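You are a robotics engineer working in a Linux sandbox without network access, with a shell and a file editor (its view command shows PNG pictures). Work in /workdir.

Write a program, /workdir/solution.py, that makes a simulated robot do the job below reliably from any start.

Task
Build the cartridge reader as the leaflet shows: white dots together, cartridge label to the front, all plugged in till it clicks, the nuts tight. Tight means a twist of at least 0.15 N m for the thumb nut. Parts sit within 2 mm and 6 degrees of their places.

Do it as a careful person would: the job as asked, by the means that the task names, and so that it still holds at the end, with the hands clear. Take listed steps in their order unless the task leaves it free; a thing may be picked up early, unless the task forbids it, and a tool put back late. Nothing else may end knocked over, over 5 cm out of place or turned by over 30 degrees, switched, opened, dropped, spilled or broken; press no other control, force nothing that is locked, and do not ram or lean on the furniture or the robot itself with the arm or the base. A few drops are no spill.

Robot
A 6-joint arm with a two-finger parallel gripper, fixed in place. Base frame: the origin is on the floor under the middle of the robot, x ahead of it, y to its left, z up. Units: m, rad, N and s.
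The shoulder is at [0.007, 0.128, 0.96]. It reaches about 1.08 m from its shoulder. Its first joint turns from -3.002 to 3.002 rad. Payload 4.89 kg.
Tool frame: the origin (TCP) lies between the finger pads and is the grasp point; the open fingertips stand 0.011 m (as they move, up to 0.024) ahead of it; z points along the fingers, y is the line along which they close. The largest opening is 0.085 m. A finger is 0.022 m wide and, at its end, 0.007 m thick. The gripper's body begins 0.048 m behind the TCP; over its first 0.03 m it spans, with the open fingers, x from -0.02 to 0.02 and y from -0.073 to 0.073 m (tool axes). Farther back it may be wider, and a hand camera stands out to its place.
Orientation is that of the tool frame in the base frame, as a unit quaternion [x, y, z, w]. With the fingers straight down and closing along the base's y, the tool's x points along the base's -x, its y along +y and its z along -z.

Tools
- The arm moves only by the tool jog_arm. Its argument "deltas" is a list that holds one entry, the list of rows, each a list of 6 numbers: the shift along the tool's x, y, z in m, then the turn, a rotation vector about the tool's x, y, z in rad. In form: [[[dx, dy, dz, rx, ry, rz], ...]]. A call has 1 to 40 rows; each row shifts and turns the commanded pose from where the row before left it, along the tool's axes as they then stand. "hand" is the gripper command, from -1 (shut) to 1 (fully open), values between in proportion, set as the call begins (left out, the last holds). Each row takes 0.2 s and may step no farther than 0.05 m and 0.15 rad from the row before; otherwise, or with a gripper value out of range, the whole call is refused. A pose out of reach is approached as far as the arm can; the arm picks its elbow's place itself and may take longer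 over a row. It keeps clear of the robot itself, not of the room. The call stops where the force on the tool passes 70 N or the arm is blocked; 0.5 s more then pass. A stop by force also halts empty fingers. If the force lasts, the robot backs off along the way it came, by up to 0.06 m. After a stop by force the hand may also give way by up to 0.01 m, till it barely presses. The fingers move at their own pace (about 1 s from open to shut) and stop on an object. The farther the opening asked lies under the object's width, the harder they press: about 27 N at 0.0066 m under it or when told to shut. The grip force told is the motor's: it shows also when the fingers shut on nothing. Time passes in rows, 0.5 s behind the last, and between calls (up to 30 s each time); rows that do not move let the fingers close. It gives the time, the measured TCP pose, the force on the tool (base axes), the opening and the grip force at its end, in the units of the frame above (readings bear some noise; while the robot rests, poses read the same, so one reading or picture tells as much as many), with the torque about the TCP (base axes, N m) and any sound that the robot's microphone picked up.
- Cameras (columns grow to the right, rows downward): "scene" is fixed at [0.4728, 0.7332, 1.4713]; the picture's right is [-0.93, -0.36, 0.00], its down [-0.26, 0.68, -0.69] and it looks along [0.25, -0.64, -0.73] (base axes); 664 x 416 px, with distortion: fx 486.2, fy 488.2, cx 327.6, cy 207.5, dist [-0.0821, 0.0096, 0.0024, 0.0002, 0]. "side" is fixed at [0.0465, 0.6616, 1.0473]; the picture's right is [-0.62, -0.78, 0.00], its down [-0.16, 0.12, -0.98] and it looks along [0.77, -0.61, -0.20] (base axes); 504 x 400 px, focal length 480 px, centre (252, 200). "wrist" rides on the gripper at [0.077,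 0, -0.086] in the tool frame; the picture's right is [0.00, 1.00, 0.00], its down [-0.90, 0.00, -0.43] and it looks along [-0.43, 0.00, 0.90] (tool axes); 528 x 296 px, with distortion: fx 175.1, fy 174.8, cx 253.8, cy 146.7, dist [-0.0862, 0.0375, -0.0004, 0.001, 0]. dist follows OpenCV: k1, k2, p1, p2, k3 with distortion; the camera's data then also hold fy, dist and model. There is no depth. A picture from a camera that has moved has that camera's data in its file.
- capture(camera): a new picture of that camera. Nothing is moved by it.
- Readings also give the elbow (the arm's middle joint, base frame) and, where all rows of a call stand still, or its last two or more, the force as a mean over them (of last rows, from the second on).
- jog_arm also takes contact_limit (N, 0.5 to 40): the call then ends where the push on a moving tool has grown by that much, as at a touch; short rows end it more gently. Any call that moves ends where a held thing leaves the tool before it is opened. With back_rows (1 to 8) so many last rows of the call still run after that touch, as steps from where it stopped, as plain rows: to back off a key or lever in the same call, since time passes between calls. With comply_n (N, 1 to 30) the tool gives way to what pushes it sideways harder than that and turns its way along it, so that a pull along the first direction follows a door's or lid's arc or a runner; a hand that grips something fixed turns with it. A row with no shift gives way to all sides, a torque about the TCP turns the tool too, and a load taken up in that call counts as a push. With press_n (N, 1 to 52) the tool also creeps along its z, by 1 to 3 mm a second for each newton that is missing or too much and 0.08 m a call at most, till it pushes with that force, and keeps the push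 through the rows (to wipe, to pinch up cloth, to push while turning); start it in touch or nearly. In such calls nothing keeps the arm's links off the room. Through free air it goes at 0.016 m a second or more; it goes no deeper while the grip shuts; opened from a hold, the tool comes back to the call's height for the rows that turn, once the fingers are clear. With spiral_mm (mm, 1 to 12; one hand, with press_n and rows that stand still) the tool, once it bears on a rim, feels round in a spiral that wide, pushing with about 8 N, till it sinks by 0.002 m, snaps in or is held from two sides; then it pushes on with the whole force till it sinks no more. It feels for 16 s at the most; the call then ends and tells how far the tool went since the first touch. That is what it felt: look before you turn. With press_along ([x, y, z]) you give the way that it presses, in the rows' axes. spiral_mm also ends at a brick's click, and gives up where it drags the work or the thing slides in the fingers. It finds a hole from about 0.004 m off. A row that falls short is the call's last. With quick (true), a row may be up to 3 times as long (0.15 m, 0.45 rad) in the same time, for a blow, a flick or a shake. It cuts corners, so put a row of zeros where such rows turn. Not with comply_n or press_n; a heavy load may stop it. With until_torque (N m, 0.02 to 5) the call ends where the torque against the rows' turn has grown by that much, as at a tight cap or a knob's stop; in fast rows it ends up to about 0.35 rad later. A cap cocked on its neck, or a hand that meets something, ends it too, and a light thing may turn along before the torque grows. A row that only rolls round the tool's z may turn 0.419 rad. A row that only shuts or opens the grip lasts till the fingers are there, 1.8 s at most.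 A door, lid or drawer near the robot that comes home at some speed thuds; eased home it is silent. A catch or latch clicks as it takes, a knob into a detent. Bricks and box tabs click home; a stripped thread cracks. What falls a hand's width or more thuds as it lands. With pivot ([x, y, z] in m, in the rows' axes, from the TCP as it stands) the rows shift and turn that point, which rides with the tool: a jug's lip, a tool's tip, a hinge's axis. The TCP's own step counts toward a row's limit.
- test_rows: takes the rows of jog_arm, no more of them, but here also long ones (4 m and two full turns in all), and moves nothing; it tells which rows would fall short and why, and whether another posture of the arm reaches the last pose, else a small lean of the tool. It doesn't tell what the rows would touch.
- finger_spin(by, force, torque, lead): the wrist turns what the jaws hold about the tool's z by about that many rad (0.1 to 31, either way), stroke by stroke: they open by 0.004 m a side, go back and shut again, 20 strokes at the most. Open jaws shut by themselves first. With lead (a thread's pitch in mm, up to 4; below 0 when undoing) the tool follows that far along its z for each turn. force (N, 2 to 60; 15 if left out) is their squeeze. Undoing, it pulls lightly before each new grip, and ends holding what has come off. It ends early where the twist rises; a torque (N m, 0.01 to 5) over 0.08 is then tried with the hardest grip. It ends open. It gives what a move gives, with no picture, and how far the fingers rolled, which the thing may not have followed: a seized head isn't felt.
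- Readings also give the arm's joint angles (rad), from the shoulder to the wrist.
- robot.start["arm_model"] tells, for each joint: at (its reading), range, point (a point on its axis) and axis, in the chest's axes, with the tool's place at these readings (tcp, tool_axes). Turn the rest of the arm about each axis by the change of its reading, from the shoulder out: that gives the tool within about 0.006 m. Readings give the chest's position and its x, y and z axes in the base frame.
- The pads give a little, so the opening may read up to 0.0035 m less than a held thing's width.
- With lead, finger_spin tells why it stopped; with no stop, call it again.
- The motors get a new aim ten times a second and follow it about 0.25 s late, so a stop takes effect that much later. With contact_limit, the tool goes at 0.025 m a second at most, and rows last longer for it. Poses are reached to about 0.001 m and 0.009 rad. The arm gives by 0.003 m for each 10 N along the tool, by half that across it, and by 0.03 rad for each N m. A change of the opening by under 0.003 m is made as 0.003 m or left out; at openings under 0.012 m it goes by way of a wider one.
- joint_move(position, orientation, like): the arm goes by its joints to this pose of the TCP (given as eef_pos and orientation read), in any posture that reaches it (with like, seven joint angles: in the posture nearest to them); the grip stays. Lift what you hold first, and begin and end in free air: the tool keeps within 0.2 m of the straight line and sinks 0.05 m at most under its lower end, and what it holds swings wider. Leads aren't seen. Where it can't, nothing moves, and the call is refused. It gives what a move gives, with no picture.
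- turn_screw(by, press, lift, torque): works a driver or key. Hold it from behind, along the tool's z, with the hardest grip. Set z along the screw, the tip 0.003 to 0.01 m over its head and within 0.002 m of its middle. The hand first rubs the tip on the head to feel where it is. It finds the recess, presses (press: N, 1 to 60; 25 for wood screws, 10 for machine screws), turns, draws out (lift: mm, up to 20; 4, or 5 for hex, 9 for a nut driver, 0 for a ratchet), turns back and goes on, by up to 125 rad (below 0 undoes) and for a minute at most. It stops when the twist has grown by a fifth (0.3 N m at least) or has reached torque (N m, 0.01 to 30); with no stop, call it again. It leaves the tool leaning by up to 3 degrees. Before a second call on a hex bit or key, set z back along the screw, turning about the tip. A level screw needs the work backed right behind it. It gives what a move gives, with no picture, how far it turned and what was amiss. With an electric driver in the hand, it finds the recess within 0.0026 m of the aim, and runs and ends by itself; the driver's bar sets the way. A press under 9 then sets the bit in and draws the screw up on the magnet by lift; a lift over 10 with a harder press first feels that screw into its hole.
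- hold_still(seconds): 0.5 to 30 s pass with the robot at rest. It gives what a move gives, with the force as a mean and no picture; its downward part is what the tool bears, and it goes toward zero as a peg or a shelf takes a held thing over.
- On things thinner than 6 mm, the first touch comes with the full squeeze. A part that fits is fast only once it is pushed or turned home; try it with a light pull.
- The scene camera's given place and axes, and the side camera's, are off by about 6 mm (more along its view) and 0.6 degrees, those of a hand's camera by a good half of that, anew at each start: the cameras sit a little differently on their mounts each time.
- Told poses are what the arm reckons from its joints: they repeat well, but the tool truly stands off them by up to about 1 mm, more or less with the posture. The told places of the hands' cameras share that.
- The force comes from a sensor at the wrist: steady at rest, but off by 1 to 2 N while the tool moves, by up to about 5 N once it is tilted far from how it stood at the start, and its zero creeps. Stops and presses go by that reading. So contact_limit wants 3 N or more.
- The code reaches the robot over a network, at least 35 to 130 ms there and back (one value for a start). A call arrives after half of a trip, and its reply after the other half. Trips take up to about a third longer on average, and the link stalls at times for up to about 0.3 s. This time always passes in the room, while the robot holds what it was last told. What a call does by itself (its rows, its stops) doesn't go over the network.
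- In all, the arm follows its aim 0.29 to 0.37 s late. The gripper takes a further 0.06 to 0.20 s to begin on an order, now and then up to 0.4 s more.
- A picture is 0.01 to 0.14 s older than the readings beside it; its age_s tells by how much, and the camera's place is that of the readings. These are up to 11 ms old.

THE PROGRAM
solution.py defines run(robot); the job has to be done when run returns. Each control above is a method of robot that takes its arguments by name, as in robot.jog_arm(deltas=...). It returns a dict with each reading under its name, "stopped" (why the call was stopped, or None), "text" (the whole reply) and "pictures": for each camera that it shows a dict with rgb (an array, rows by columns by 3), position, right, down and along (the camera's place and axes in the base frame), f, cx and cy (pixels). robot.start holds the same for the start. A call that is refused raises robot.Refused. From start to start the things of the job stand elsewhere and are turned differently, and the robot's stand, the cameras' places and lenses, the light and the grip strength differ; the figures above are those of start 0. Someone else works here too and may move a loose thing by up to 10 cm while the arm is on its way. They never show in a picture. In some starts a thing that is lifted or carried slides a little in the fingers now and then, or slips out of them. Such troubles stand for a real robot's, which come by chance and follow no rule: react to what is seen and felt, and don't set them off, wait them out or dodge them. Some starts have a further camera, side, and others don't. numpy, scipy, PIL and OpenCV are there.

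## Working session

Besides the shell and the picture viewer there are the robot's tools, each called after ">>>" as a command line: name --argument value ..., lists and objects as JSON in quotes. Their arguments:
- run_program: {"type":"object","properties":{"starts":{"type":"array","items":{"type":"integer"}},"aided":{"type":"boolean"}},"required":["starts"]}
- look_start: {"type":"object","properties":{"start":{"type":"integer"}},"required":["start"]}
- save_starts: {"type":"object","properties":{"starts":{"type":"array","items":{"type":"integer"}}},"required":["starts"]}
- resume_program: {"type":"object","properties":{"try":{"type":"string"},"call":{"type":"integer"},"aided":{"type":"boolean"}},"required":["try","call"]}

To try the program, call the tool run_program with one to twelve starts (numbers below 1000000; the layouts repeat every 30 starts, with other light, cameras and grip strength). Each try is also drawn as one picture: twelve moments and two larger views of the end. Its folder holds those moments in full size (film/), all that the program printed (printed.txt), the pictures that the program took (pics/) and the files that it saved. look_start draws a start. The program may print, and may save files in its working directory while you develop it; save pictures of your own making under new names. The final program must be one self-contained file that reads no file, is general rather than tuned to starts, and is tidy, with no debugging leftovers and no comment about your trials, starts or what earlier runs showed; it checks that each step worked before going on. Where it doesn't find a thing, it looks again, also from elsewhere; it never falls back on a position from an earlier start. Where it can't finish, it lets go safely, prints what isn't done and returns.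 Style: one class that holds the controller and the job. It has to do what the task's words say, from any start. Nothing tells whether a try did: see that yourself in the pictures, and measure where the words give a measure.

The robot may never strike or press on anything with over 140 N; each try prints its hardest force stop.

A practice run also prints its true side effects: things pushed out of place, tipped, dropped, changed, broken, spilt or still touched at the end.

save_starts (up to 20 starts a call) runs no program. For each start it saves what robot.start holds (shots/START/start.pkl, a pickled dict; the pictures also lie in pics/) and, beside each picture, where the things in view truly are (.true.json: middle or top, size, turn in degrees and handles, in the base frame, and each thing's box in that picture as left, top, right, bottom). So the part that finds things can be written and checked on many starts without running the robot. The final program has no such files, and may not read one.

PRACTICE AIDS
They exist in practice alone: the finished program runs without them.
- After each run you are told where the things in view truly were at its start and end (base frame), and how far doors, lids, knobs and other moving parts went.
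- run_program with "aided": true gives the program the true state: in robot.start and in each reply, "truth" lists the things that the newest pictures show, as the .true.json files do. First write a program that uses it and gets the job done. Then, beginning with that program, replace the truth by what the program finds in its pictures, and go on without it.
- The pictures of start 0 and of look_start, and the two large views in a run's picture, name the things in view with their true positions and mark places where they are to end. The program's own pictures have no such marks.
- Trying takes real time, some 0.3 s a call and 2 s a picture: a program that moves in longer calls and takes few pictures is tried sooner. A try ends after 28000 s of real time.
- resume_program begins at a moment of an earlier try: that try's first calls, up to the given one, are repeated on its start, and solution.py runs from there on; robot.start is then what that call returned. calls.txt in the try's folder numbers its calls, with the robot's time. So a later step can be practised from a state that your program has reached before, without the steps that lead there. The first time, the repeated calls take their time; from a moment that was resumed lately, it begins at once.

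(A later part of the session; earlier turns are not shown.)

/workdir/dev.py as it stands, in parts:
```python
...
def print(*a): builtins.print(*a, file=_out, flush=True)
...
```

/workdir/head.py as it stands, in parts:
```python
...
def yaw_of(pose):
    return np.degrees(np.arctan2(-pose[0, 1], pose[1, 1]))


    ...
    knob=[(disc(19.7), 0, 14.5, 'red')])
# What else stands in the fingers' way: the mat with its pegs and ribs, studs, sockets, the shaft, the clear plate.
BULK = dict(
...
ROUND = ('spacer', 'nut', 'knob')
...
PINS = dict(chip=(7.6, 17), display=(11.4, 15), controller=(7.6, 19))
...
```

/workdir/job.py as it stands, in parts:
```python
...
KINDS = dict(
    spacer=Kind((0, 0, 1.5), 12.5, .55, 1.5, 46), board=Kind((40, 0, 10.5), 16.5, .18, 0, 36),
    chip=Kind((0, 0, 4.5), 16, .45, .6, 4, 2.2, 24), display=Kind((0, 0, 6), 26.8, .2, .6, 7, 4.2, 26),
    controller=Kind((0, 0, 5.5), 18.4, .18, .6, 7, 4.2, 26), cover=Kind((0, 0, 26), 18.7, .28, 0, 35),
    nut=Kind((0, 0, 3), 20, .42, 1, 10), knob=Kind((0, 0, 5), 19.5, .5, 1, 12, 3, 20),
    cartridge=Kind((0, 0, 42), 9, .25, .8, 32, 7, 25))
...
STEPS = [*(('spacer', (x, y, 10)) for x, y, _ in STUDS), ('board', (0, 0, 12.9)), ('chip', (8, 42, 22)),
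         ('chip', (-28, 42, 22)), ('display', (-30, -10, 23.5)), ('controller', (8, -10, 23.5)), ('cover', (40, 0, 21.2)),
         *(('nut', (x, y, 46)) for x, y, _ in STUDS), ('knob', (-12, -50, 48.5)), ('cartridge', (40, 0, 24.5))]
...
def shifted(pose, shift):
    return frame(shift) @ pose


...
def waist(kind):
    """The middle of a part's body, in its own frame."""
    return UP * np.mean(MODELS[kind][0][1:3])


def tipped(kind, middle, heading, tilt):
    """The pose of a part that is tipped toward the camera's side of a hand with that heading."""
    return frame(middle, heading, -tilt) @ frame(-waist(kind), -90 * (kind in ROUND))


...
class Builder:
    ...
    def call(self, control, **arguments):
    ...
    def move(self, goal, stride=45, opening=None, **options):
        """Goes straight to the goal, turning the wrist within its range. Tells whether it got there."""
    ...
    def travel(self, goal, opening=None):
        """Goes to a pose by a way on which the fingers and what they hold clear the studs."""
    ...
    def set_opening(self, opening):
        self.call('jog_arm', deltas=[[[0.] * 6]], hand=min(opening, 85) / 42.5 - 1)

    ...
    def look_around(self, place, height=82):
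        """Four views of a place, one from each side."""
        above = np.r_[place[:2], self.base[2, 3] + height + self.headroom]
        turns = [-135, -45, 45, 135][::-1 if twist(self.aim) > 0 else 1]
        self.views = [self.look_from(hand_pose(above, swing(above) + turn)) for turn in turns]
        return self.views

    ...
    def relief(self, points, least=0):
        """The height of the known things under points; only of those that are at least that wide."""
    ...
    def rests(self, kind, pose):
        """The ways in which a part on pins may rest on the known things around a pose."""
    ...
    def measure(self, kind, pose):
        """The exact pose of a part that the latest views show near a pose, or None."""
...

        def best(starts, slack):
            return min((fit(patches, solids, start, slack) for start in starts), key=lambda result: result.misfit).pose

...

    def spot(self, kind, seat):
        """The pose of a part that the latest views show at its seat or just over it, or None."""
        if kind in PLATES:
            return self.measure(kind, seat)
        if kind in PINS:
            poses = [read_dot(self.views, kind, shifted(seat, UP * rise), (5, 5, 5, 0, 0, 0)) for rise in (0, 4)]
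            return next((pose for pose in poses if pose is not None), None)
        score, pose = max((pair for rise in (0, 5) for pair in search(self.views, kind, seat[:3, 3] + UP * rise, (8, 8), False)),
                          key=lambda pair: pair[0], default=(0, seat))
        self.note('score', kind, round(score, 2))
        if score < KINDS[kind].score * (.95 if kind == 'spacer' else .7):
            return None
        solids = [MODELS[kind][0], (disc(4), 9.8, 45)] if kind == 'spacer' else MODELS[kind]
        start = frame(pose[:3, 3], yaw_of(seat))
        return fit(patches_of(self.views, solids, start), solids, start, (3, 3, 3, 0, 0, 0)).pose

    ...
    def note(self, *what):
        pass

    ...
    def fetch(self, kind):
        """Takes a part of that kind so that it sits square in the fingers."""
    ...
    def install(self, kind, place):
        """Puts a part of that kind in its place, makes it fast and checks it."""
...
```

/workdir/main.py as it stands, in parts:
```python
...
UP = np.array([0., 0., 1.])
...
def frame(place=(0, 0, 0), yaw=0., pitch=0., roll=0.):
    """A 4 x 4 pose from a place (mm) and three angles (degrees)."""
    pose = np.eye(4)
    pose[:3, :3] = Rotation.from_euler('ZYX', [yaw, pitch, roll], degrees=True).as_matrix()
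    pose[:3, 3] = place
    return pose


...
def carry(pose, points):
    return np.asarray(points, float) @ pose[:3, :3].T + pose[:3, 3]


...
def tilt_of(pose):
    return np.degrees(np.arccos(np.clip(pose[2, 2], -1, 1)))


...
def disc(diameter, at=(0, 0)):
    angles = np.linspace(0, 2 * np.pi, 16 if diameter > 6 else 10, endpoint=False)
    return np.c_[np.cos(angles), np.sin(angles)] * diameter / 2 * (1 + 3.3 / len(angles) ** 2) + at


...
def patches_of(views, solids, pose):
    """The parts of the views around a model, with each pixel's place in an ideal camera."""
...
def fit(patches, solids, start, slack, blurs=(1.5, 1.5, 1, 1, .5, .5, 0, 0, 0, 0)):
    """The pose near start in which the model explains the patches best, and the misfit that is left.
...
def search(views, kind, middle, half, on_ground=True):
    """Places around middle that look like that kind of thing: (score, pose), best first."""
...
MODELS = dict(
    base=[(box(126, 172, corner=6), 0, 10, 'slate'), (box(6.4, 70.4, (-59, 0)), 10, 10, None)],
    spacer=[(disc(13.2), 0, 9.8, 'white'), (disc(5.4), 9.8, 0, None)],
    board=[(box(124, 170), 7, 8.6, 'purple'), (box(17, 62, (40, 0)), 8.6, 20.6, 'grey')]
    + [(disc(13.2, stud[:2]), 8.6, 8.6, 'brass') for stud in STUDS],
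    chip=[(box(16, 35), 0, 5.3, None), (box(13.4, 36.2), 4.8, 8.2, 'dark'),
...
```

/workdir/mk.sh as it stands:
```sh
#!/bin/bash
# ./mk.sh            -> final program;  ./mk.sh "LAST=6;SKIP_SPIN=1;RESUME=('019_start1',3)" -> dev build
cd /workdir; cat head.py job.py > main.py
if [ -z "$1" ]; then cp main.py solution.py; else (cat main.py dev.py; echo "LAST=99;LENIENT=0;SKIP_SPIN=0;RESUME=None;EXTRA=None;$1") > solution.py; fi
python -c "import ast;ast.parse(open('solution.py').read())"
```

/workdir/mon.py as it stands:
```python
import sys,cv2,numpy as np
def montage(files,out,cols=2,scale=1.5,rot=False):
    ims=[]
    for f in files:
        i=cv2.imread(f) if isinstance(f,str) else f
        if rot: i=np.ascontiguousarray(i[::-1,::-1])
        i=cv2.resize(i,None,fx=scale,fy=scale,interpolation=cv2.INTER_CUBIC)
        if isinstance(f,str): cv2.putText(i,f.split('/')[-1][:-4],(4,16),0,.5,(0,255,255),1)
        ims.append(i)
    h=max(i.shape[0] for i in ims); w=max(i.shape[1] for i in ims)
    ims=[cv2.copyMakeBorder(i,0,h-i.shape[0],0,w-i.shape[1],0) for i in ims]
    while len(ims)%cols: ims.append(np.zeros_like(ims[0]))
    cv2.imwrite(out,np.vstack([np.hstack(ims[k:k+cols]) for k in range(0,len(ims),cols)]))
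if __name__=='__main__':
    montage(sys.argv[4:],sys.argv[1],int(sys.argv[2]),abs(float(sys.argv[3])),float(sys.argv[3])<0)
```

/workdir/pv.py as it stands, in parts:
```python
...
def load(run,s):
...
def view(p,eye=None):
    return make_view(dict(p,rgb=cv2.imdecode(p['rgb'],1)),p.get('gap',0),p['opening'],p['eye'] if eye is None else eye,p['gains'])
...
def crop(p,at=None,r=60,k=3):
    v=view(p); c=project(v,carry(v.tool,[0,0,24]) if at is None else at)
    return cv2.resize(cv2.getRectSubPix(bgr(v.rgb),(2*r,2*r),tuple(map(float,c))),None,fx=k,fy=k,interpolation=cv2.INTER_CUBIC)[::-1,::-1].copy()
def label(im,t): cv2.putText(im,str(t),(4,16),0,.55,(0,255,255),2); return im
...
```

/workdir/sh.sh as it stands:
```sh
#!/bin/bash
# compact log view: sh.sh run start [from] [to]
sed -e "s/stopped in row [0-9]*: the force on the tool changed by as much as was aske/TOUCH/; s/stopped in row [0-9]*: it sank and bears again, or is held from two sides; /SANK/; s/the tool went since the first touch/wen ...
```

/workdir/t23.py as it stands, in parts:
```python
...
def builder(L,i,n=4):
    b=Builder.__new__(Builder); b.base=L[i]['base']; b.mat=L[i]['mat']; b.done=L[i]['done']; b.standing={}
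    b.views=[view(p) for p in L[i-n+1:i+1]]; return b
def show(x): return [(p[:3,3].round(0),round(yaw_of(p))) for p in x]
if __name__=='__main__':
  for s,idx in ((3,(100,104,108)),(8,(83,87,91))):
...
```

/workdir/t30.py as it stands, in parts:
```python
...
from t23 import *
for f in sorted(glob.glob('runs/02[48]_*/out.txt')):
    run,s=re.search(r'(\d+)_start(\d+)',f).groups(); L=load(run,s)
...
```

```bash
cd /workdir; ./sh.sh 031 19; cat runs/031_start19/printed.txt | tail -20
```

```text
655 p149 free nut [ 584.9 -108.1 749.4] yaw -0.1 tilt 7.5 | err [-0.1 0.9 -0.6] yaw 0 true tilt 0
655 p149 found nut [ 585. -108.7 749.2] yaw -0.1 tilt 0.0 | err [-0. 0.3 -0.8] yaw 0 true tilt 0
666 p149 gripped nut [ 585. -108.7 749.2] yaw -134.9 tilt 0.0 | err [-0. 0.3 -0.8] yaw 0 true tilt 0 20.8 [ 0. 0. 0. -0. 0. -0.]
666 p150 first nut [0. 0.2] True
spot [-125. 200. 0.] 168.00167237306366
680 p151 set down nut [509.3 285.8 749.4] yaw 78.0 tilt 0.0 | err [ -69.7 0.8 -113.6] yaw 0 true tilt 1
693 p151 gripped nut [509.3 285.8 749.4] yaw 78.0 tilt 0.0 | err [ -69.7 0.8 -113.6] yaw 0 true tilt 1 20.8 [ 9. 0. -0. -0. -25. -0.]
 703 #503 {lim: 4} [490.6 289.3 765. ] [0.6, -2.0, 4.0] [0.32, 0.34, 0.28] w20.8 ['TOUCH']
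703 p151 set down nut [511. 285.5 754.8] yaw 78.0 tilt 87.0 | err [ -68. 0.5 -108.2] yaw 0 true tilt 1
STATE p155 nut [([0.511, 0.289, 0.754], 79.0, 90)]
734 p155 gripped nut [511. 285.5 754.2] yaw 129.3 tilt 90.0 | err [ 0. -3.5 0.2] yaw 0 true tilt 90 19.2 [ 19. 0. 28. 0. -115. -0.]
 745 #528 {lim: 4} [491. 289.6 765.1] [1.2, -2.4, 3.8] [0.33, 0.35, 0.32] w19.2 ['TOUCH']
745 p155 set down nut [509.4 285.8 756.6] yaw -102.0 tilt 177.0 | err [-1.6 -3.2 2.6] yaw 0 true tilt 90
STATE p159 nut [([0.509, 0.286, 0.75], 11.0, 180)]
768 p159 gripped nut [509.3 285.8 749.2] yaw 105.1 tilt 180.0 | err [ 0.3 -0.2 -0.8] yaw 0 true tilt 180 20.8 [ -0. 0. 40. 0. 180. 0.]
780 p160 set down nut [509.3 285.8 749.2] yaw -102.0 tilt 180.0 | err [ -69.7 -0.2 -114.8] yaw 0 true tilt 180
793 p160 gripped nut [509.3 285.8 749.2] yaw -102.0 tilt 180.0 | err [ -69.7 -0.2 -114.8] yaw 0 true tilt 180 20.8 [ -7. 0. 42. -0. 160. 0.]
803 p160 set down nut [507.6 286.2 755. ] yaw -102.0 tilt 100.0 | err [ -71.4 0.2 -109. ] yaw 0 true tilt 180
818 p160 gripped nut [507.5 286.2 754.2] yaw 129.3 tilt 90.0 | err [ -71.5 0.2 -109.8] yaw 0 true tilt 180 19.2 [-20. 0. 11. -0. 80. -0.]
 827 #581 {lim: 4} [493.8 289.4 768.6] [0.8, -2.6, 3.6] [0.35, 0.33, 0.34] w19.2 ['TOUCH']
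827 p160 set down nut [508.7 286. 749.4] yaw 78.0 tilt 20.0 | err [ -70.3 -0. -114.6] yaw 0 true tilt 180
AFTER p164 nut [([0.507, 0.286, 0.75], 9.0, 0)]
850 p168 free knob [ 500.8 -146.6 751.1] yaw -0.0 tilt 2.5 | err [-0.2 0.4 0.1] yaw 0 true tilt 0
850 p168 found knob [ 500.9 -146.7 751. ] yaw -0.0 tilt 0.0 | err [-0.1 0.3 -0. ] yaw 0 true tilt 0
861 p168 gripped knob [ 500.9 -146.7 751. ] yaw -119.9 tilt 0.0 | err [-0.1 0.3 -0. ] yaw 0 true tilt 0 19.6 [-0. -0. 0. 0. 0. 0.]
861 p169 first knob [0. 0.1] True
spot [-125. 154. 0.] 162.95664378287267
875 p170 set down knob [509.3 239.8 750.9] yaw 73.0 tilt 0.0 | err [ -69.7 -46.2 -112.1] yaw 0 true tilt 0
889 p170 gripped knob [509.3 239.8 750.9] yaw 73.0 tilt 0.0 | err [ -69.7 -46.2 -112.1] yaw 0 true tilt 0 19.2 [ 9. 0. 2. -0. -25. -0.]
 899 #629 {lim: 4} [491.3 245.8 765.1] [0.4, -2.5, 4.6] [0.39, 0.36, 0.32] w19.2 ['TOUCH']
899 p170 set down knob [509.1 239.9 754.5] yaw 73.0 tilt 87.0 | err [ -69.9 -46.1 -108.5] yaw 0 true tilt 0
STATE p174 knob [([0.509, 0.239, 0.754], 64.0, 87)]
931 p174 gripped knob [509. 239.9 753.4] yaw 123.7 tilt 90.0 | err [ 0. 0.9 -0.6] yaw 0 true tilt 87 19.2 [ 19. 0. 30. 0. -115. -0.]
 941 #654 {lim: 4} [492.5 245.1 764.9] [0.6, -2.8, 3.9] [0.42, 0.34, 0.31] w19.2 ['TOUCH']
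941 p174 set down knob [509.3 239.8 755.2] yaw -107.0 tilt 177.0 | err [0.3 0.8 1.2] yaw 0 true tilt 87
STATE p178 knob [([0.509, 0.24, 0.751], 134.0, 180)]
965 p178 gripped knob [509.3 239.8 750.4] yaw 105.1 tilt 180.0 | err [ 0.3 -0.2 -0.6] yaw 0 true tilt 180 19.2 [ -0. -0. 41. 0. 180. 0.]
 978 #679 {lim: 4} [509.5 239.7 770.1] [0.0, 0.4, 0.7] [-0.06, -0.02, 0.0] w19.2 ['TOUCH']
978 p179 set down knob [509.3 239.8 750.4] yaw -107.0 tilt 180.0 | err [ -69.7 -46.2 -114.6] yaw 0 true tilt 180
991 p179 gripped knob [509.3 239.8 750.4] yaw -107.0 tilt 180.0 | err [ -69.7 -46.2 -114.6] yaw 0 true tilt 180 19.2 [ -7. -0. 41. -0. 160. 0.]
1001 p179 set down knob [509.5 239.8 754.4] yaw -107.0 tilt 100.0 | err [ -69.5 -46.2 -110.6] yaw 0 true tilt 180
1015 p179 gripped knob [509.5 239.8 753.4] yaw 123.7 tilt 90.0 | err [ -69.5 -46.2 -111.6] yaw 0 true tilt 180 19.2 [-20. 0. 14. -0. 80. -0.]
 1024 #707 {lim: 4} [493.4 245. 770.5] [1.0, -2.6, 3.5] [0.39, 0.27, 0.31] w19.2 ['TOUCH']
1024 p179 set down knob [509.4 239.8 753.9] yaw 73.0 tilt 20.0 | err [ -69.6 -46.2 -111.1] yaw 0 true tilt 180
AFTER p183 knob [([0.506, 0.241, 0.751], -136.0, 0)]
1048 p188 survey
1075 p197 free cartridge [ 584.3 -175.3 771.8] yaw 0.2 tilt 2.0 | err [-0.7 0.7 -1.2] yaw 0 true tilt 0
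1075 p197 found cartridge [ 584.8 -175.7 771.9] yaw 0.3 tilt 0.0 | err [-0.2 0.3 -1.1] yaw 0 true tilt 0
1087 p197 gripped cartridge [ 584.8 -175.7 771.9] yaw 0.3 tilt 0.0 | err [-0.2 0.3 -1.1] yaw 0 true tilt 0 9.2 [ 0. 0. 0. 0. -0. 180.]
1087 p198 first cartridge [-0. 0.6] True
spot [-125. 106. 0.] 157.3243068304829
1100 p199 set down cartridge [509.3 191.8 772.4] yaw 157.3 tilt 0.0 | err [-69.7 -94.2 -74.6] yaw 49 true tilt 0
STATE p203 cartridge [([0.477, 0.205, 0.748], 66.0, 90)]
 1129 #782 {lim: 6} [474.6 206.4 777. ] [-0.4, -0.7, 1.7] [0.08, -0.02, 0.02] w61.2 ['stopped in row 15: the force on the tool changed by as much as was ask']
SETBACK the fingers met something
FINISHED
```

```bash
cd /workdir; export OPENBLAS_NUM_THREADS=1; cat > t31.py <<'E'
from pv import *
L=load('031','19')
ims=[]
for a,kind,at in ((146,'nut',(585,-109,750)),(152,'nut',(511,289,754)),(156,'nut',(509,286,750)),(171,'knob',(509,239,754)),(175,'knob',(509,240,751))):
    for i in range(a,a+4): ims.append(label(crop(L[i-146],np.array(at,float),r=24,k=5),i))
for i in range(200,204): ims.append(label(crop(L[i-146],np.array((477,205,748.)),r=60,k=2),i))
montage(ims,'v/a.png',4,1)
E
python t31.py
```

```text
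(no output)
```

View /workdir/v/a.png

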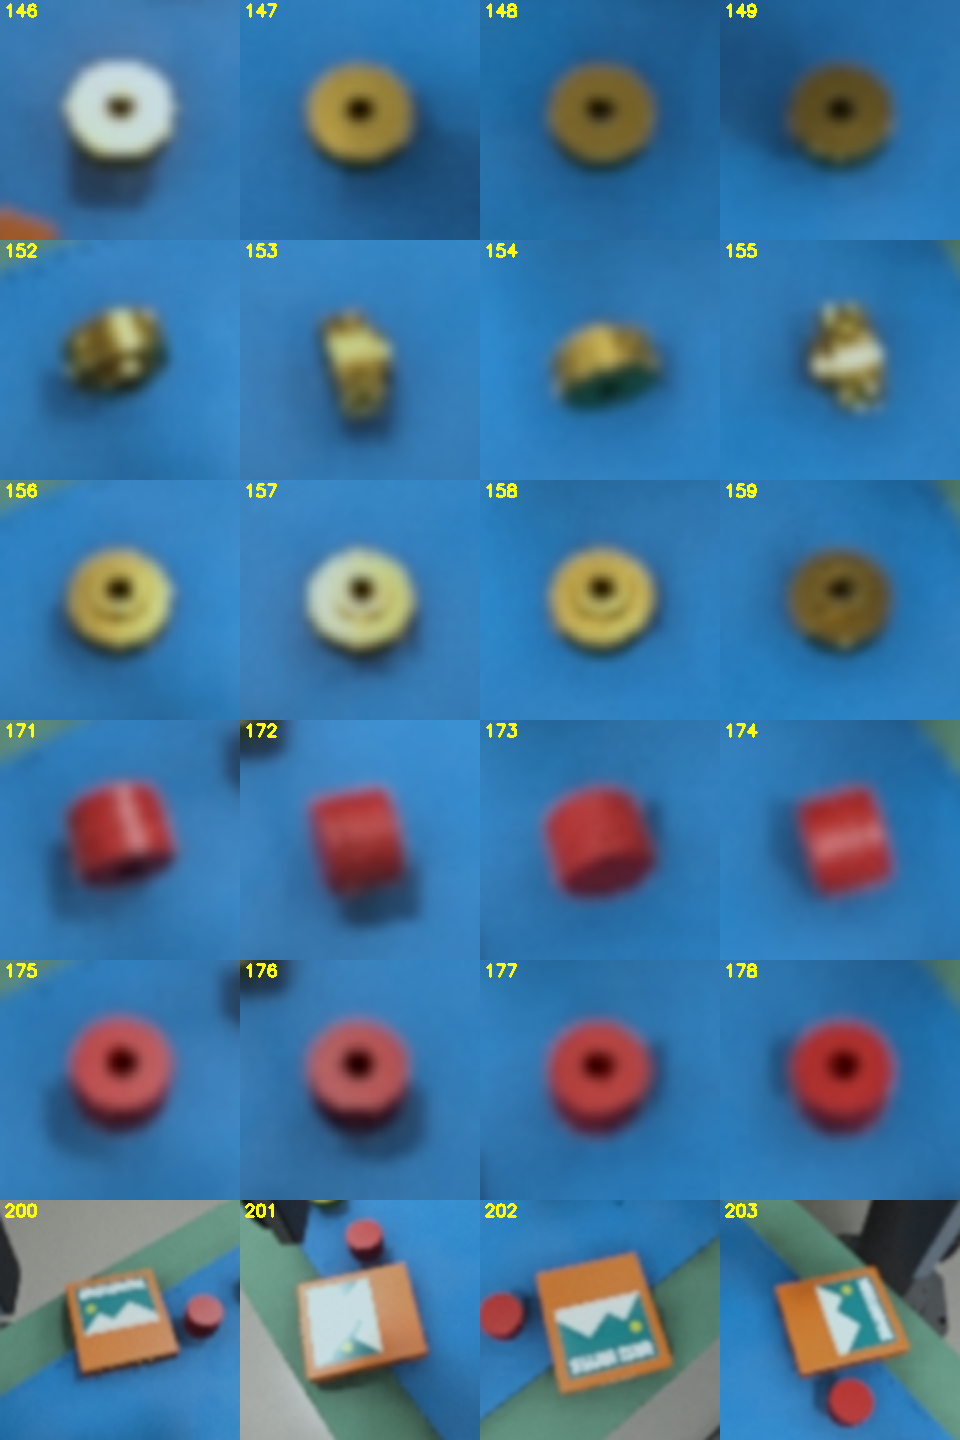

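```bash
cd /workdir; export OPENBLAS_NUM_THREADS=1; cat t23.py | head -30; cat > t32.py <<'E'
from pv import *
import glob,re,time
np.set_printoptions(suppress=True,linewidth=200)
HEADS = dict(nut=[(disc(21.3), 0, 8), (disc(11), 8, 11.8), (disc(5.5), 11.8, 2)], knob=[(disc(19.7), 0, 14.5), (disc(6), 14.5, 4)])
def test(L,i,kind,at,tag):
    views=[view(p) for p in L[i-3:i+1]]
    pose=frame([at[0],at[1],L[i]['base'][2,3]])
    sc=search(views,kind,pose[:3,3],(15,15))[:1]
    solids=MODELS[kind]; patches=patches_of(views,solids,pose); sl=(3,3,3,15,15,0)
    a=fit(patches,solids,pose,sl); b=fit(patches,HEADS[kind],pose,sl)
    c=min((fit(patches,solids,tipped(kind,pose[:3,3]+UP*10,yaw,90),sl) for yaw in range(0,180,45)),key=lambda r:r.misfit)
    print(tag,kind,i,'score %.2f'%(sc[0][0] if sc else 0),'up %.0f z%.1f t%.0f'%(a.misfit,a.pose[2,3]-pose[2,3],tilt_of(a.pose)),'| head %.2f z%.1f t%.0f'%(b.misfit/a.misfit,b.pose[2,3]-pose[2,3],tilt_of(b.pose)),'| lying %.2f t%.0f'%(c.misfit/a.misfit,tilt_of(c.pose)),carry(c.pose,waist(kind)).round(),flush=True)
if __name__=='__main__':
    L=load('031','19')
    for a,kind,at in ((149,'nut',(585,-109,750)),(155,'nut',(511,289,754)),(159,'nut',(509,286,750)),(168,'knob',(501,-147)),(174,'knob',(509,239,754)),(178,'knob',(509,240,751))):
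        t=time.time(); test(L,a-146,kind,at,'031'); print(time.time()-t)
    for d in sorted(glob.glob('runs/02[348]_start*')):
        L=None
        seen=set()
        for line in open(d+'/out.txt'):
            m=re.match(r'\d+ p(\d+) found (nut|knob) \[\s*(\S+)\s+(\S+).*true tilt (\d+)',line)
            if m and (m[2] not in seen or int(m[5])>3):
                seen.add(m[2])
                L=L or load(d[5:8],d.split('start')[1])
                test(L,int(m[1]),m[2],(float(m[3]),float(m[4])),d[5:]+' tilt'+m[5])
E
timeout 570 python t32.py
```

```text
from pv import *
import sys
np.set_printoptions(suppress=True,precision=1,linewidth=200)
def builder(L,i,n=4):
    b=Builder.__new__(Builder); b.base=L[i]['base']; b.mat=L[i]['mat']; b.done=L[i]['done']; b.standing={}
    b.views=[view(p) for p in L[i-n+1:i+1]]; return b
def show(x): return [(p[:3,3].round(0),round(yaw_of(p))) for p in x]
if __name__=='__main__':
  for s,idx in ((3,(100,104,108)),(8,(83,87,91))):
    L=load('023',s)
    for i in idx:
        b=builder(L,i); at=L[i]['tool'][:3,3]
        print(s,i,at,'strays',show(b.strays('chip')),'sight',show(b.sightings(b.views,'chip',at,(120,120))),[round(sc,2) for sc,p in search(b.views,'chip',np.r_[b.base[:2,3],b.base[2,3]+21.5],(75,95),False)])
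  L=load('023',7); b=builder(L,30); ov=[view(p,L[30]['eye']) for p in L[2:8]]
  print([(round(sc,2),p[:3,3].round(),yaw_of(p),[round(tube_contrast(ov,p@frame(yaw=t))) for t in(0,180)]) for sc,p in search(ov,'cover',b.base[:3,3],(220,460))])
  L=load('023',6)
  for i0 in (2,166,172,189):
    b=builder(L,170); ov=[view(p,L[30]['eye']) for p in L[i0:i0+6]]
    print([(round(sc,2),p[:2,3].round()) for sc,p in search(ov,'nut',b.base[:3,3],(220,460))])
  print([(t['centre']) for t in L[177]['truth']+L[176]['truth']+L[174]['truth'] if 'nut' in t['name']])
031 nut 3 score 0.84 up 530 z0.0 t8 | head 1.19 z3.6 t8 | lying 2.20 t90 [ 585. -109.  753.]
0.4573171138763428
031 nut 9 score 0.41 up 1158 z0.0 t21 | head 0.95 z4.2 t8 | lying 0.78 t92 [509. 289. 753.]
0.4536006450653076
031 nut 13 score 0.77 up 690 z-2.8 t4 | head 0.75 z0.6 t2 | lying 2.06 t91 [509. 286. 750.]
0.46671080589294434
031 knob 22 score 0.70 up 521 z0.2 t2 | head 1.00 z0.2 t2 | lying 1.86 t95 [ 501. -147.  752.]
0.34084200859069824
031 knob 28 score 0.70 up 1063 z1.1 t4 | head 1.00 z0.9 t1 | lying 0.66 t88 [508. 239. 753.]
0.3369591236114502
031 knob 32 score 0.73 up 888 z0.4 t2 | head 0.72 z0.4 t3 | lying 1.55 t98 [509. 240. 754.]
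0.3311271667480469
023_start0 tilt0 nut 137 score 0.86 up 643 z0.2 t5 | head 1.43 z3.9 t5 | lying 3.21 t91 [675.  -3. 753.]
023_start0 tilt14 knob 181 score 0.68 up 687 z-1.4 t16 | head 1.00 z-1.4 t16 | lying 1.51 t106 [ 763. -191.  751.]
023_start23 tilt0 nut 137 score 0.86 up 561 z-0.6 t4 | head 1.38 z2.9 t3 | lying 3.06 t90 [644.   3. 754.]
023_start23 tilt0 knob 181 score 0.62 up 239 z-4.2 t1 | head 1.00 z-4.2 t1 | lying 3.02 t101 [ 618. -223.  749.]
023_start26 tilt0 nut 143 score 0.90 up 517 z0.1 t3 | head 1.46 z3.6 t3 | lying 3.07 t85 [ 736. -109.  753.]
023_start26 tilt0 knob 187 score 0.72 up 438 z0.2 t1 | head 1.00 z0.3 t1 | lying 2.44 t100 [ 647. -162.  753.]
023_start3 tilt0 nut 161 score 0.86 up 691 z-0.1 t3 | head 1.38 z3.5 t5 | lying 2.68 t89 [ 570. -116.  753.]
023_start3 tilt0 knob 205 score 0.73 up 521 z0.4 t1 | head 1.00 z0.4 t1 | lying 2.17 t98 [ 496. -168.  753.]
023_start5 tilt0 nut 176 score 0.88 up 533 z0.0 t6 | head 1.43 z3.7 t6 | lying 2.69 t87 [ 735. -109.  753.]
023_start5 tilt0 knob 220 score 0.72 up 387 z0.3 t2 | head 1.00 z0.3 t2 | lying 2.45 t96 [ 656. -194.  752.]
023_start6 tilt0 nut 147 score 0.87 up 427 z-0.3 t3 | head 1.44 z3.2 t4 | lying 3.30 t91 [684. -54. 752.]
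023_start6 tilt0 knob 209 score 0.72 up 339 z0.3 t2 | head 1.00 z0.3 t2 | lying 2.55 t97 [ 612. -201.  752.]
023_start7 tilt0 nut 195 score 0.89 up 434 z-0.5 t2 | head 1.56 z3.2 t3 | lying 3.17 t89 [650.  15. 754.]
023_start7 tilt0 knob 239 score 0.62 up 219 z-4.5 t1 | head 1.00 z-4.5 t1 | lying 2.92 t98 [ 528. -220.  749.]
023_start8 tilt0 nut 161 score 0.89 up 540 z-0.1 t3 | head 1.51 z3.5 t4 | lying 3.28 t90 [625.  46. 753.]
023_start8 tilt0 knob 205 score 0.65 up 231 z-3.5 t1 | head 1.00 z-3.4 t1 | lying 2.99 t102 [ 635. -174.  749.]
023_start9 tilt0 nut 198 score 0.85 up 589 z0.1 t4 | head 1.47 z3.8 t5 | lying 2.95 t90 [725. -53. 754.]
023_start9 tilt0 knob 242 score 0.63 up 566 z-4.3 t2 | head 1.00 z-4.3 t2 | lying 1.79 t98 [ 744. -254.  750.]
024_start1 tilt0 nut 155 score 0.87 up 508 z-0.0 t3 | head 1.58 z3.6 t3 | lying 3.85 t93 [ 626. -104.  754.]
024_start1 tilt0 knob 199 score 0.65 up 235 z-4.0 t2 | head 1.00 z-4.0 t2 | lying 3.00 t98 [ 651. -334.  749.]
024_start10 tilt0 nut 159 score 0.89 up 613 z0.2 t4 | head 1.41 z3.6 t4 | lying 2.86 t83 [635. -58. 753.]
024_start10 tilt0 knob 203 score 0.64 up 330 z-3.7 t1 | head 1.00 z-3.7 t1 | lying 2.43 t102 [ 730. -230.  748.]
024_start11 tilt0 nut 147 score 0.89 up 537 z-0.1 t3 | head 1.36 z3.2 t2 | lying 2.96 t90 [636. -58. 754.]
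024_start11 tilt0 knob 191 score 0.72 up 435 z0.1 t2 | head 1.00 z0.1 t2 | lying 2.30 t99 [ 589. -122.  753.]
024_start12 tilt0 nut 163 score 0.82 up 684 z-0.1 t8 | head 1.17 z3.5 t6 | lying 2.21 t86 [ 576. -103.  754.]
024_start12 tilt13 knob 287 score 0.64 up 633 z-1.9 t15 | head 1.00 z-1.9 t15 | lying 1.27 t106 [ 669. -293.  751.]
024_start13 tilt0 nut 131 score 0.84 up 965 z0.1 t0 | head 1.29 z3.7 t1 | lying 2.08 t88 [ 721. -171.  754.]
024_start13 tilt0 knob 175 score 0.71 up 724 z0.1 t1 | head 1.00 z0.1 t1 | lying 1.77 t98 [ 676. -271.  753.]
024_start15 tilt0 nut 131 score 0.86 up 618 z-0.3 t4 | head 1.51 z3.2 t5 | lying 2.99 t88 [575. -54. 753.]
024_start15 tilt0 knob 175 score 0.64 up 295 z-3.6 t2 | head 1.00 z-3.6 t2 | lying 2.68 t100 [ 598. -267.  749.]
024_start16 tilt0 nut 143 score 0.84 up 645 z0.2 t7 | head 1.27 z3.8 t6 | lying 2.34 t90 [641. -38. 754.]
024_start16 tilt14 knob 199 score 0.63 up 513 z-1.7 t17 | head 1.00 z-1.7 t17 | lying 1.35 t104 [ 688. -243.  750.]
024_start18 tilt0 nut 180 score 0.89 up 621 z0.0 t3 | head 1.44 z3.7 t3 | lying 2.73 t90 [ 736. -160.  753.]
024_start18 tilt0 knob 240 score 0.62 up 324 z-3.9 t1 | head 1.00 z-3.9 t1 | lying 2.72 t96 [ 693. -340.  748.]
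024_start20 tilt0 nut 162 score 0.88 up 539 z0.0 t4 | head 1.42 z3.4 t4 | lying 2.86 t92 [636.  -9. 754.]
024_start20 tilt0 knob 206 score 0.62 up 277 z-4.0 t1 | head 1.00 z-4.0 t1 | lying 2.72 t101 [ 594. -178.  748.]
024_start4 tilt0 nut 156 score 0.87 up 632 z-0.4 t4 | head 1.34 z3.2 t4 | lying 2.83 t84 [ 736. -109.  753.]
024_start4 tilt180 nut 203 score 0.76 up 1063 z-3.0 t3 | head 0.76 z0.3 t2 | lying 2.04 t87 [653. -77. 750.]
024_start4 tilt0 knob 214 score 0.74 up 539 z0.1 t1 | head 1.00 z0.1 t1 | lying 2.15 t100 [ 642. -167.  753.]
028_start14 tilt0 nut 131 score 0.86 up 667 z-0.1 t6 | head 1.29 z3.5 t5 | lying 2.41 t90 [ 685. -158.  753.]
028_start14 tilt0 knob 171 score 0.60 up 699 z-4.1 t2 | head 1.00 z-4.1 t2 | lying 1.63 t90 [ 619. -293.  749.]
028_start17 tilt0 nut 131 score 0.88 up 582 z-0.1 t3 | head 1.45 z3.6 t2 | lying 3.27 t91 [725.  -4. 754.]
028_start17 tilt0 knob 184 score 0.73 up 471 z0.3 t1 | head 1.00 z0.3 t1 | lying 2.34 t100 [ 704. -103.  753.]
028_start19 tilt0 nut 149 score 0.83 up 491 z-0.1 t9 | head 1.15 z3.4 t7 | lying 2.24 t90 [ 585. -109.  753.]
028_start19 tilt0 knob 235 score 0.70 up 490 z0.5 t4 | head 1.00 z0.5 t4 | lying 1.83 t97 [ 501. -147.  753.]
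028_start2 tilt0 nut 131 score 0.86 up 546 z-0.2 t4 | head 1.32 z3.3 t3 | lying 3.08 t89 [ 580. -115.  754.]
028_start2 tilt0 knob 176 score 0.64 up 248 z-4.1 t1 | head 1.00 z-4.1 t1 | lying 3.07 t99 [ 687. -321.  748.]
028_start21 tilt0 nut 126 score 0.90 up 607 z0.2 t4 | head 1.46 z3.7 t5 | lying 2.76 t91 [ 736. -209.  753.]
028_start21 tilt13 knob 166 score 0.69 up 712 z-1.5 t14 | head 1.00 z-1.5 t14 | lying 1.45 t107 [ 675. -343.  751.]
028_start22 tilt0 nut 134 score 0.90 up 515 z0.3 t5 | head 1.41 z3.8 t5 | lying 2.88 t89 [ 685. -209.  754.]
028_start22 tilt0 knob 174 score 0.74 up 485 z0.3 t1 | head 1.00 z0.3 t1 | lying 1.99 t102 [ 586. -327.  754.]
028_start24 tilt0 nut 131 score 0.88 up 551 z0.3 t6 | head 1.29 z3.7 t5 | lying 2.62 t88 [576. -53. 755.]
028_start24 tilt0 knob 181 score 0.63 up 577 z-3.6 t2 | head 1.00 z-3.6 t2 | lying 1.75 t100 [ 719. -256.  750.]
028_start28 tilt0 nut 148 score 0.89 up 513 z0.2 t4 | head 1.49 z3.8 t5 | lying 3.23 t92 [676.  46. 754.]
028_start28 tilt0 knob 188 score 0.76 up 493 z0.4 t1 | head 1.00 z0.5 t1 | lying 2.01 t100 [ 631. -125.  754.]
028_start29 tilt0 nut 148 score 0.86 up 457 z-0.1 t6 | head 1.32 z3.6 t6 | lying 2.68 t89 [685. -59. 754.]
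028_start29 tilt0 knob 188 score 0.64 up 220 z-3.7 t1 | head 1.00 z-3.7 t1 | lying 2.49 t100 [ 730. -252.  749.]
```

```bash
cd /workdir; python - <<'E'
h=open('head.py').read()
h=h.replace('''# What else stands in the fingers' way''','''# The parts that may fall on their heads, as they look then.
HEADS = dict(nut=[(disc(21.3), 0, 8), (disc(11), 8, 11.8), (disc(5.5), 11.8, 2)], knob=[(disc(19.7), 0, 14.5), (disc(6), 14.5, 4)])
# What else stands in the fingers' way''')
open('head.py','w').write(h)
s=open('job.py').read()
old=s[s.index('        def best(starts, slack):'):s.index('    def spot(self')]
new='''        def best(starts, slack=(3, 3, 3, 15, 15, turn), model=solids):
            return min((fit(patches, model, start, slack) for start in starts), key=lambda result: result.misfit)

        if kind in PINS:
            return best([shifted(rest, -8 * rest[:3, 2] * [1, 1, 0]) for rest in self.rests(kind, pose)], (3, 3, .2, 0, 0, turn)).pose
        starts = [shifted(pose, UP * rise) for rise in ((0, 4, 8, 12) if pose[2, 3] > self.mat[2, 3] + 1 else (0,))]
        leaning = [pose @ frame(UP * 9, yaw, 25) @ frame(UP * -9) for yaw in range(0, 360, 90) if kind == 'spacer']
        free, tumbled = best(starts + leaning), []
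        if kind in ROUND:
            tumbled.append(best([tipped(kind, carry(pose, UP * KINDS[kind].width / 2), yaw, 90) for yaw in range(0, 180, 45)]))
        if kind in HEADS:
            tumbled.append(best(starts, model=HEADS[kind]))
            tumbled[-1].pose = frame(carry(tumbled[-1].pose, UP * solids[0][2]), 0, 180)
        self.note('free', kind, free.pose, [round(result.misfit / free.misfit, 2) for result in tumbled])
        if any(result.misfit < .9 * free.misfit for result in tumbled):
            return min(tumbled, key=lambda result: result.misfit).pose
        uneven = np.ptp(self.relief(carry(pose, [(x, y, 0) for x, y in product(np.arange(-12, 13, 3), repeat=2)]))) > 1
        if tilt_of(free.pose) > (7 if uneven else 18):
            return free.pose
        top = UP * solids[-1][1]
        return best([frame(carry(free.pose, top) - top, yaw_of(free.pose))], (3, 3, 1, 0, 0, turn)).pose

'''
s=s.replace(old,new)
open('job.py','w').write(s)
E
./mk.sh; cat > t33.py <<'E'
from pv import *
import glob,re
from t23 import builder
for d in ['runs/023_start7','runs/023_start23','runs/024_start16','runs/024_start20','runs/028_start2','runs/028_start18','runs/023_start3','runs/024_start1']:
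    L=load(d[5:8],d.split('start')[1])
    for line in open(d+'/out.txt'):
        m=re.match(r'\d+ p(\d+) found (spacer) \[\s*(\S+)\s+(\S+).*true tilt (\d+)',line)
        if m and int(m[5])>3:
            b=builder(L,int(m[1])); b.note=lambda *a: print(a[3],end=' ')
            p=b.measure('spacer',frame([float(m[3]),float(m[4]),744])); print(d,m[1],'true',m[5],'got',round(tilt_of(p)))
E
OPENBLAS_NUM_THREADS=1 python t33.py
```

```text
[np.float32(0.93)] runs/023_start7 84 true 90 got 15
[np.float32(0.89)] runs/023_start23 56 true 90 got 89
[np.float32(1.99)] runs/024_start16 23 true 30 got 29
[np.float32(1.89)] runs/024_start20 23 true 34 got 32
[np.float32(2.24)] runs/024_start20 62 true 21 got 20
[np.float32(2.02)] runs/028_start2 23 true 30 got 29
[np.float32(1.92)] runs/028_start18 53 true 29 got 27
[np.float32(2.26)] runs/023_start3 56 true 22 got 20
[np.float32(2.23)] runs/024_start1 51 true 20 got 17
[np.float32(1.84)] runs/024_start1 68 true 32 got 32
```

```bash
cd /workdir; python - <<'E'
s=open('job.py').read()
old=s[s.index('        free, tumbled = best(starts + leaning), []'):s.index('        uneven = np.ptp')]
new='''        free = best(starts + leaning)
        self.note('free', kind, free.pose)
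        if kind in ROUND:
            lying = best([tipped(kind, carry(pose, UP * KINDS[kind].width / 2), yaw, 90) for yaw in range(0, 180, 45)])
            head = best(starts, model=HEADS.get(kind, solids))
            if lying.misfit < 1.1 * min(free.misfit, head.misfit):
                return lying.pose
            if head.misfit < .88 * free.misfit:
                return frame(carry(head.pose, UP * solids[0][2]), 0, 180)
'''
s=s.replace(old,new)
open('job.py','w').write(s)
d=open('dev.py').read()
d+='''

def drops(b):
    """Fault injection: lets a plate go somewhere over the base, and photographs it."""
    rng = np.random.default_rng(int(b.base[0, 3] * 1000))
    kind = 'cover' if rng.random() < .5 else 'board'
    if kind == 'cover':
        b.install(*STEPS[4])
    b.lost, b.bumps = None, []
    b.fetch(kind)
    side = np.sign(b.aim[1, 3] - b.base[1, 3])
    b.travel(frame(b.base[:3, 3] + UP * (75 + b.held.pose[2, 3]) + [rng.uniform(-20, 20), side * rng.uniform(0, 110), 0]) @ shifted(b.aim, -b.aim[:3, 3]))
    if rng.random() < .4:
        b.move(b.aim @ frame(yaw=rng.uniform(-50, 50)))
    b.lost = (b.tool @ b.held.pose)[:3, 3]
    b.held = None; b.headroom = 80
    b.set_opening(30)
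    b.call('hold_still', seconds=1)
    b.move(shifted(b.aim, UP * 40))
    b.look_around(b.base[:3, 3], 112)
    b.look_around(b.lost)
    print('STATE p%d' % (b.shots - 1), kind, b.lost.round(), [(t['centre'], t['yaw'], t['tilt']) for t in b.truth or [] if kind in t['name']])
    t = [t for t in b.truth or [] if kind in t['name']][0]
    b.look_around(np.array(t['centre']) * 1000)
'''
open('dev.py','w').write(d)
E
./mk.sh "LAST=4;EXTRA='drops'"; OPENBLAS_NUM_THREADS=1 python t33.py
```

```text
Traceback (most recent call last):
  File "/workdir/t33.py", line 10, in <module>
    p=b.measure('spacer',frame([float(m[3]),float(m[4]),744])); print(d,m[1],'true',m[5],'got',round(tilt_of(p)))
  File "/workdir/main.py", line 904, in measure
    self.note('free', kind, free.pose)
    ~~~~~~~~~^^^^^^^^^^^^^^^^^^^^^^^^^
  File "/workdir/t33.py", line 9, in <lambda>
    b=builder(L,int(m[1])); b.note=lambda *a: print(a[3],end=' ')
                                                    ~^^^
IndexError: tuple index out of range
```

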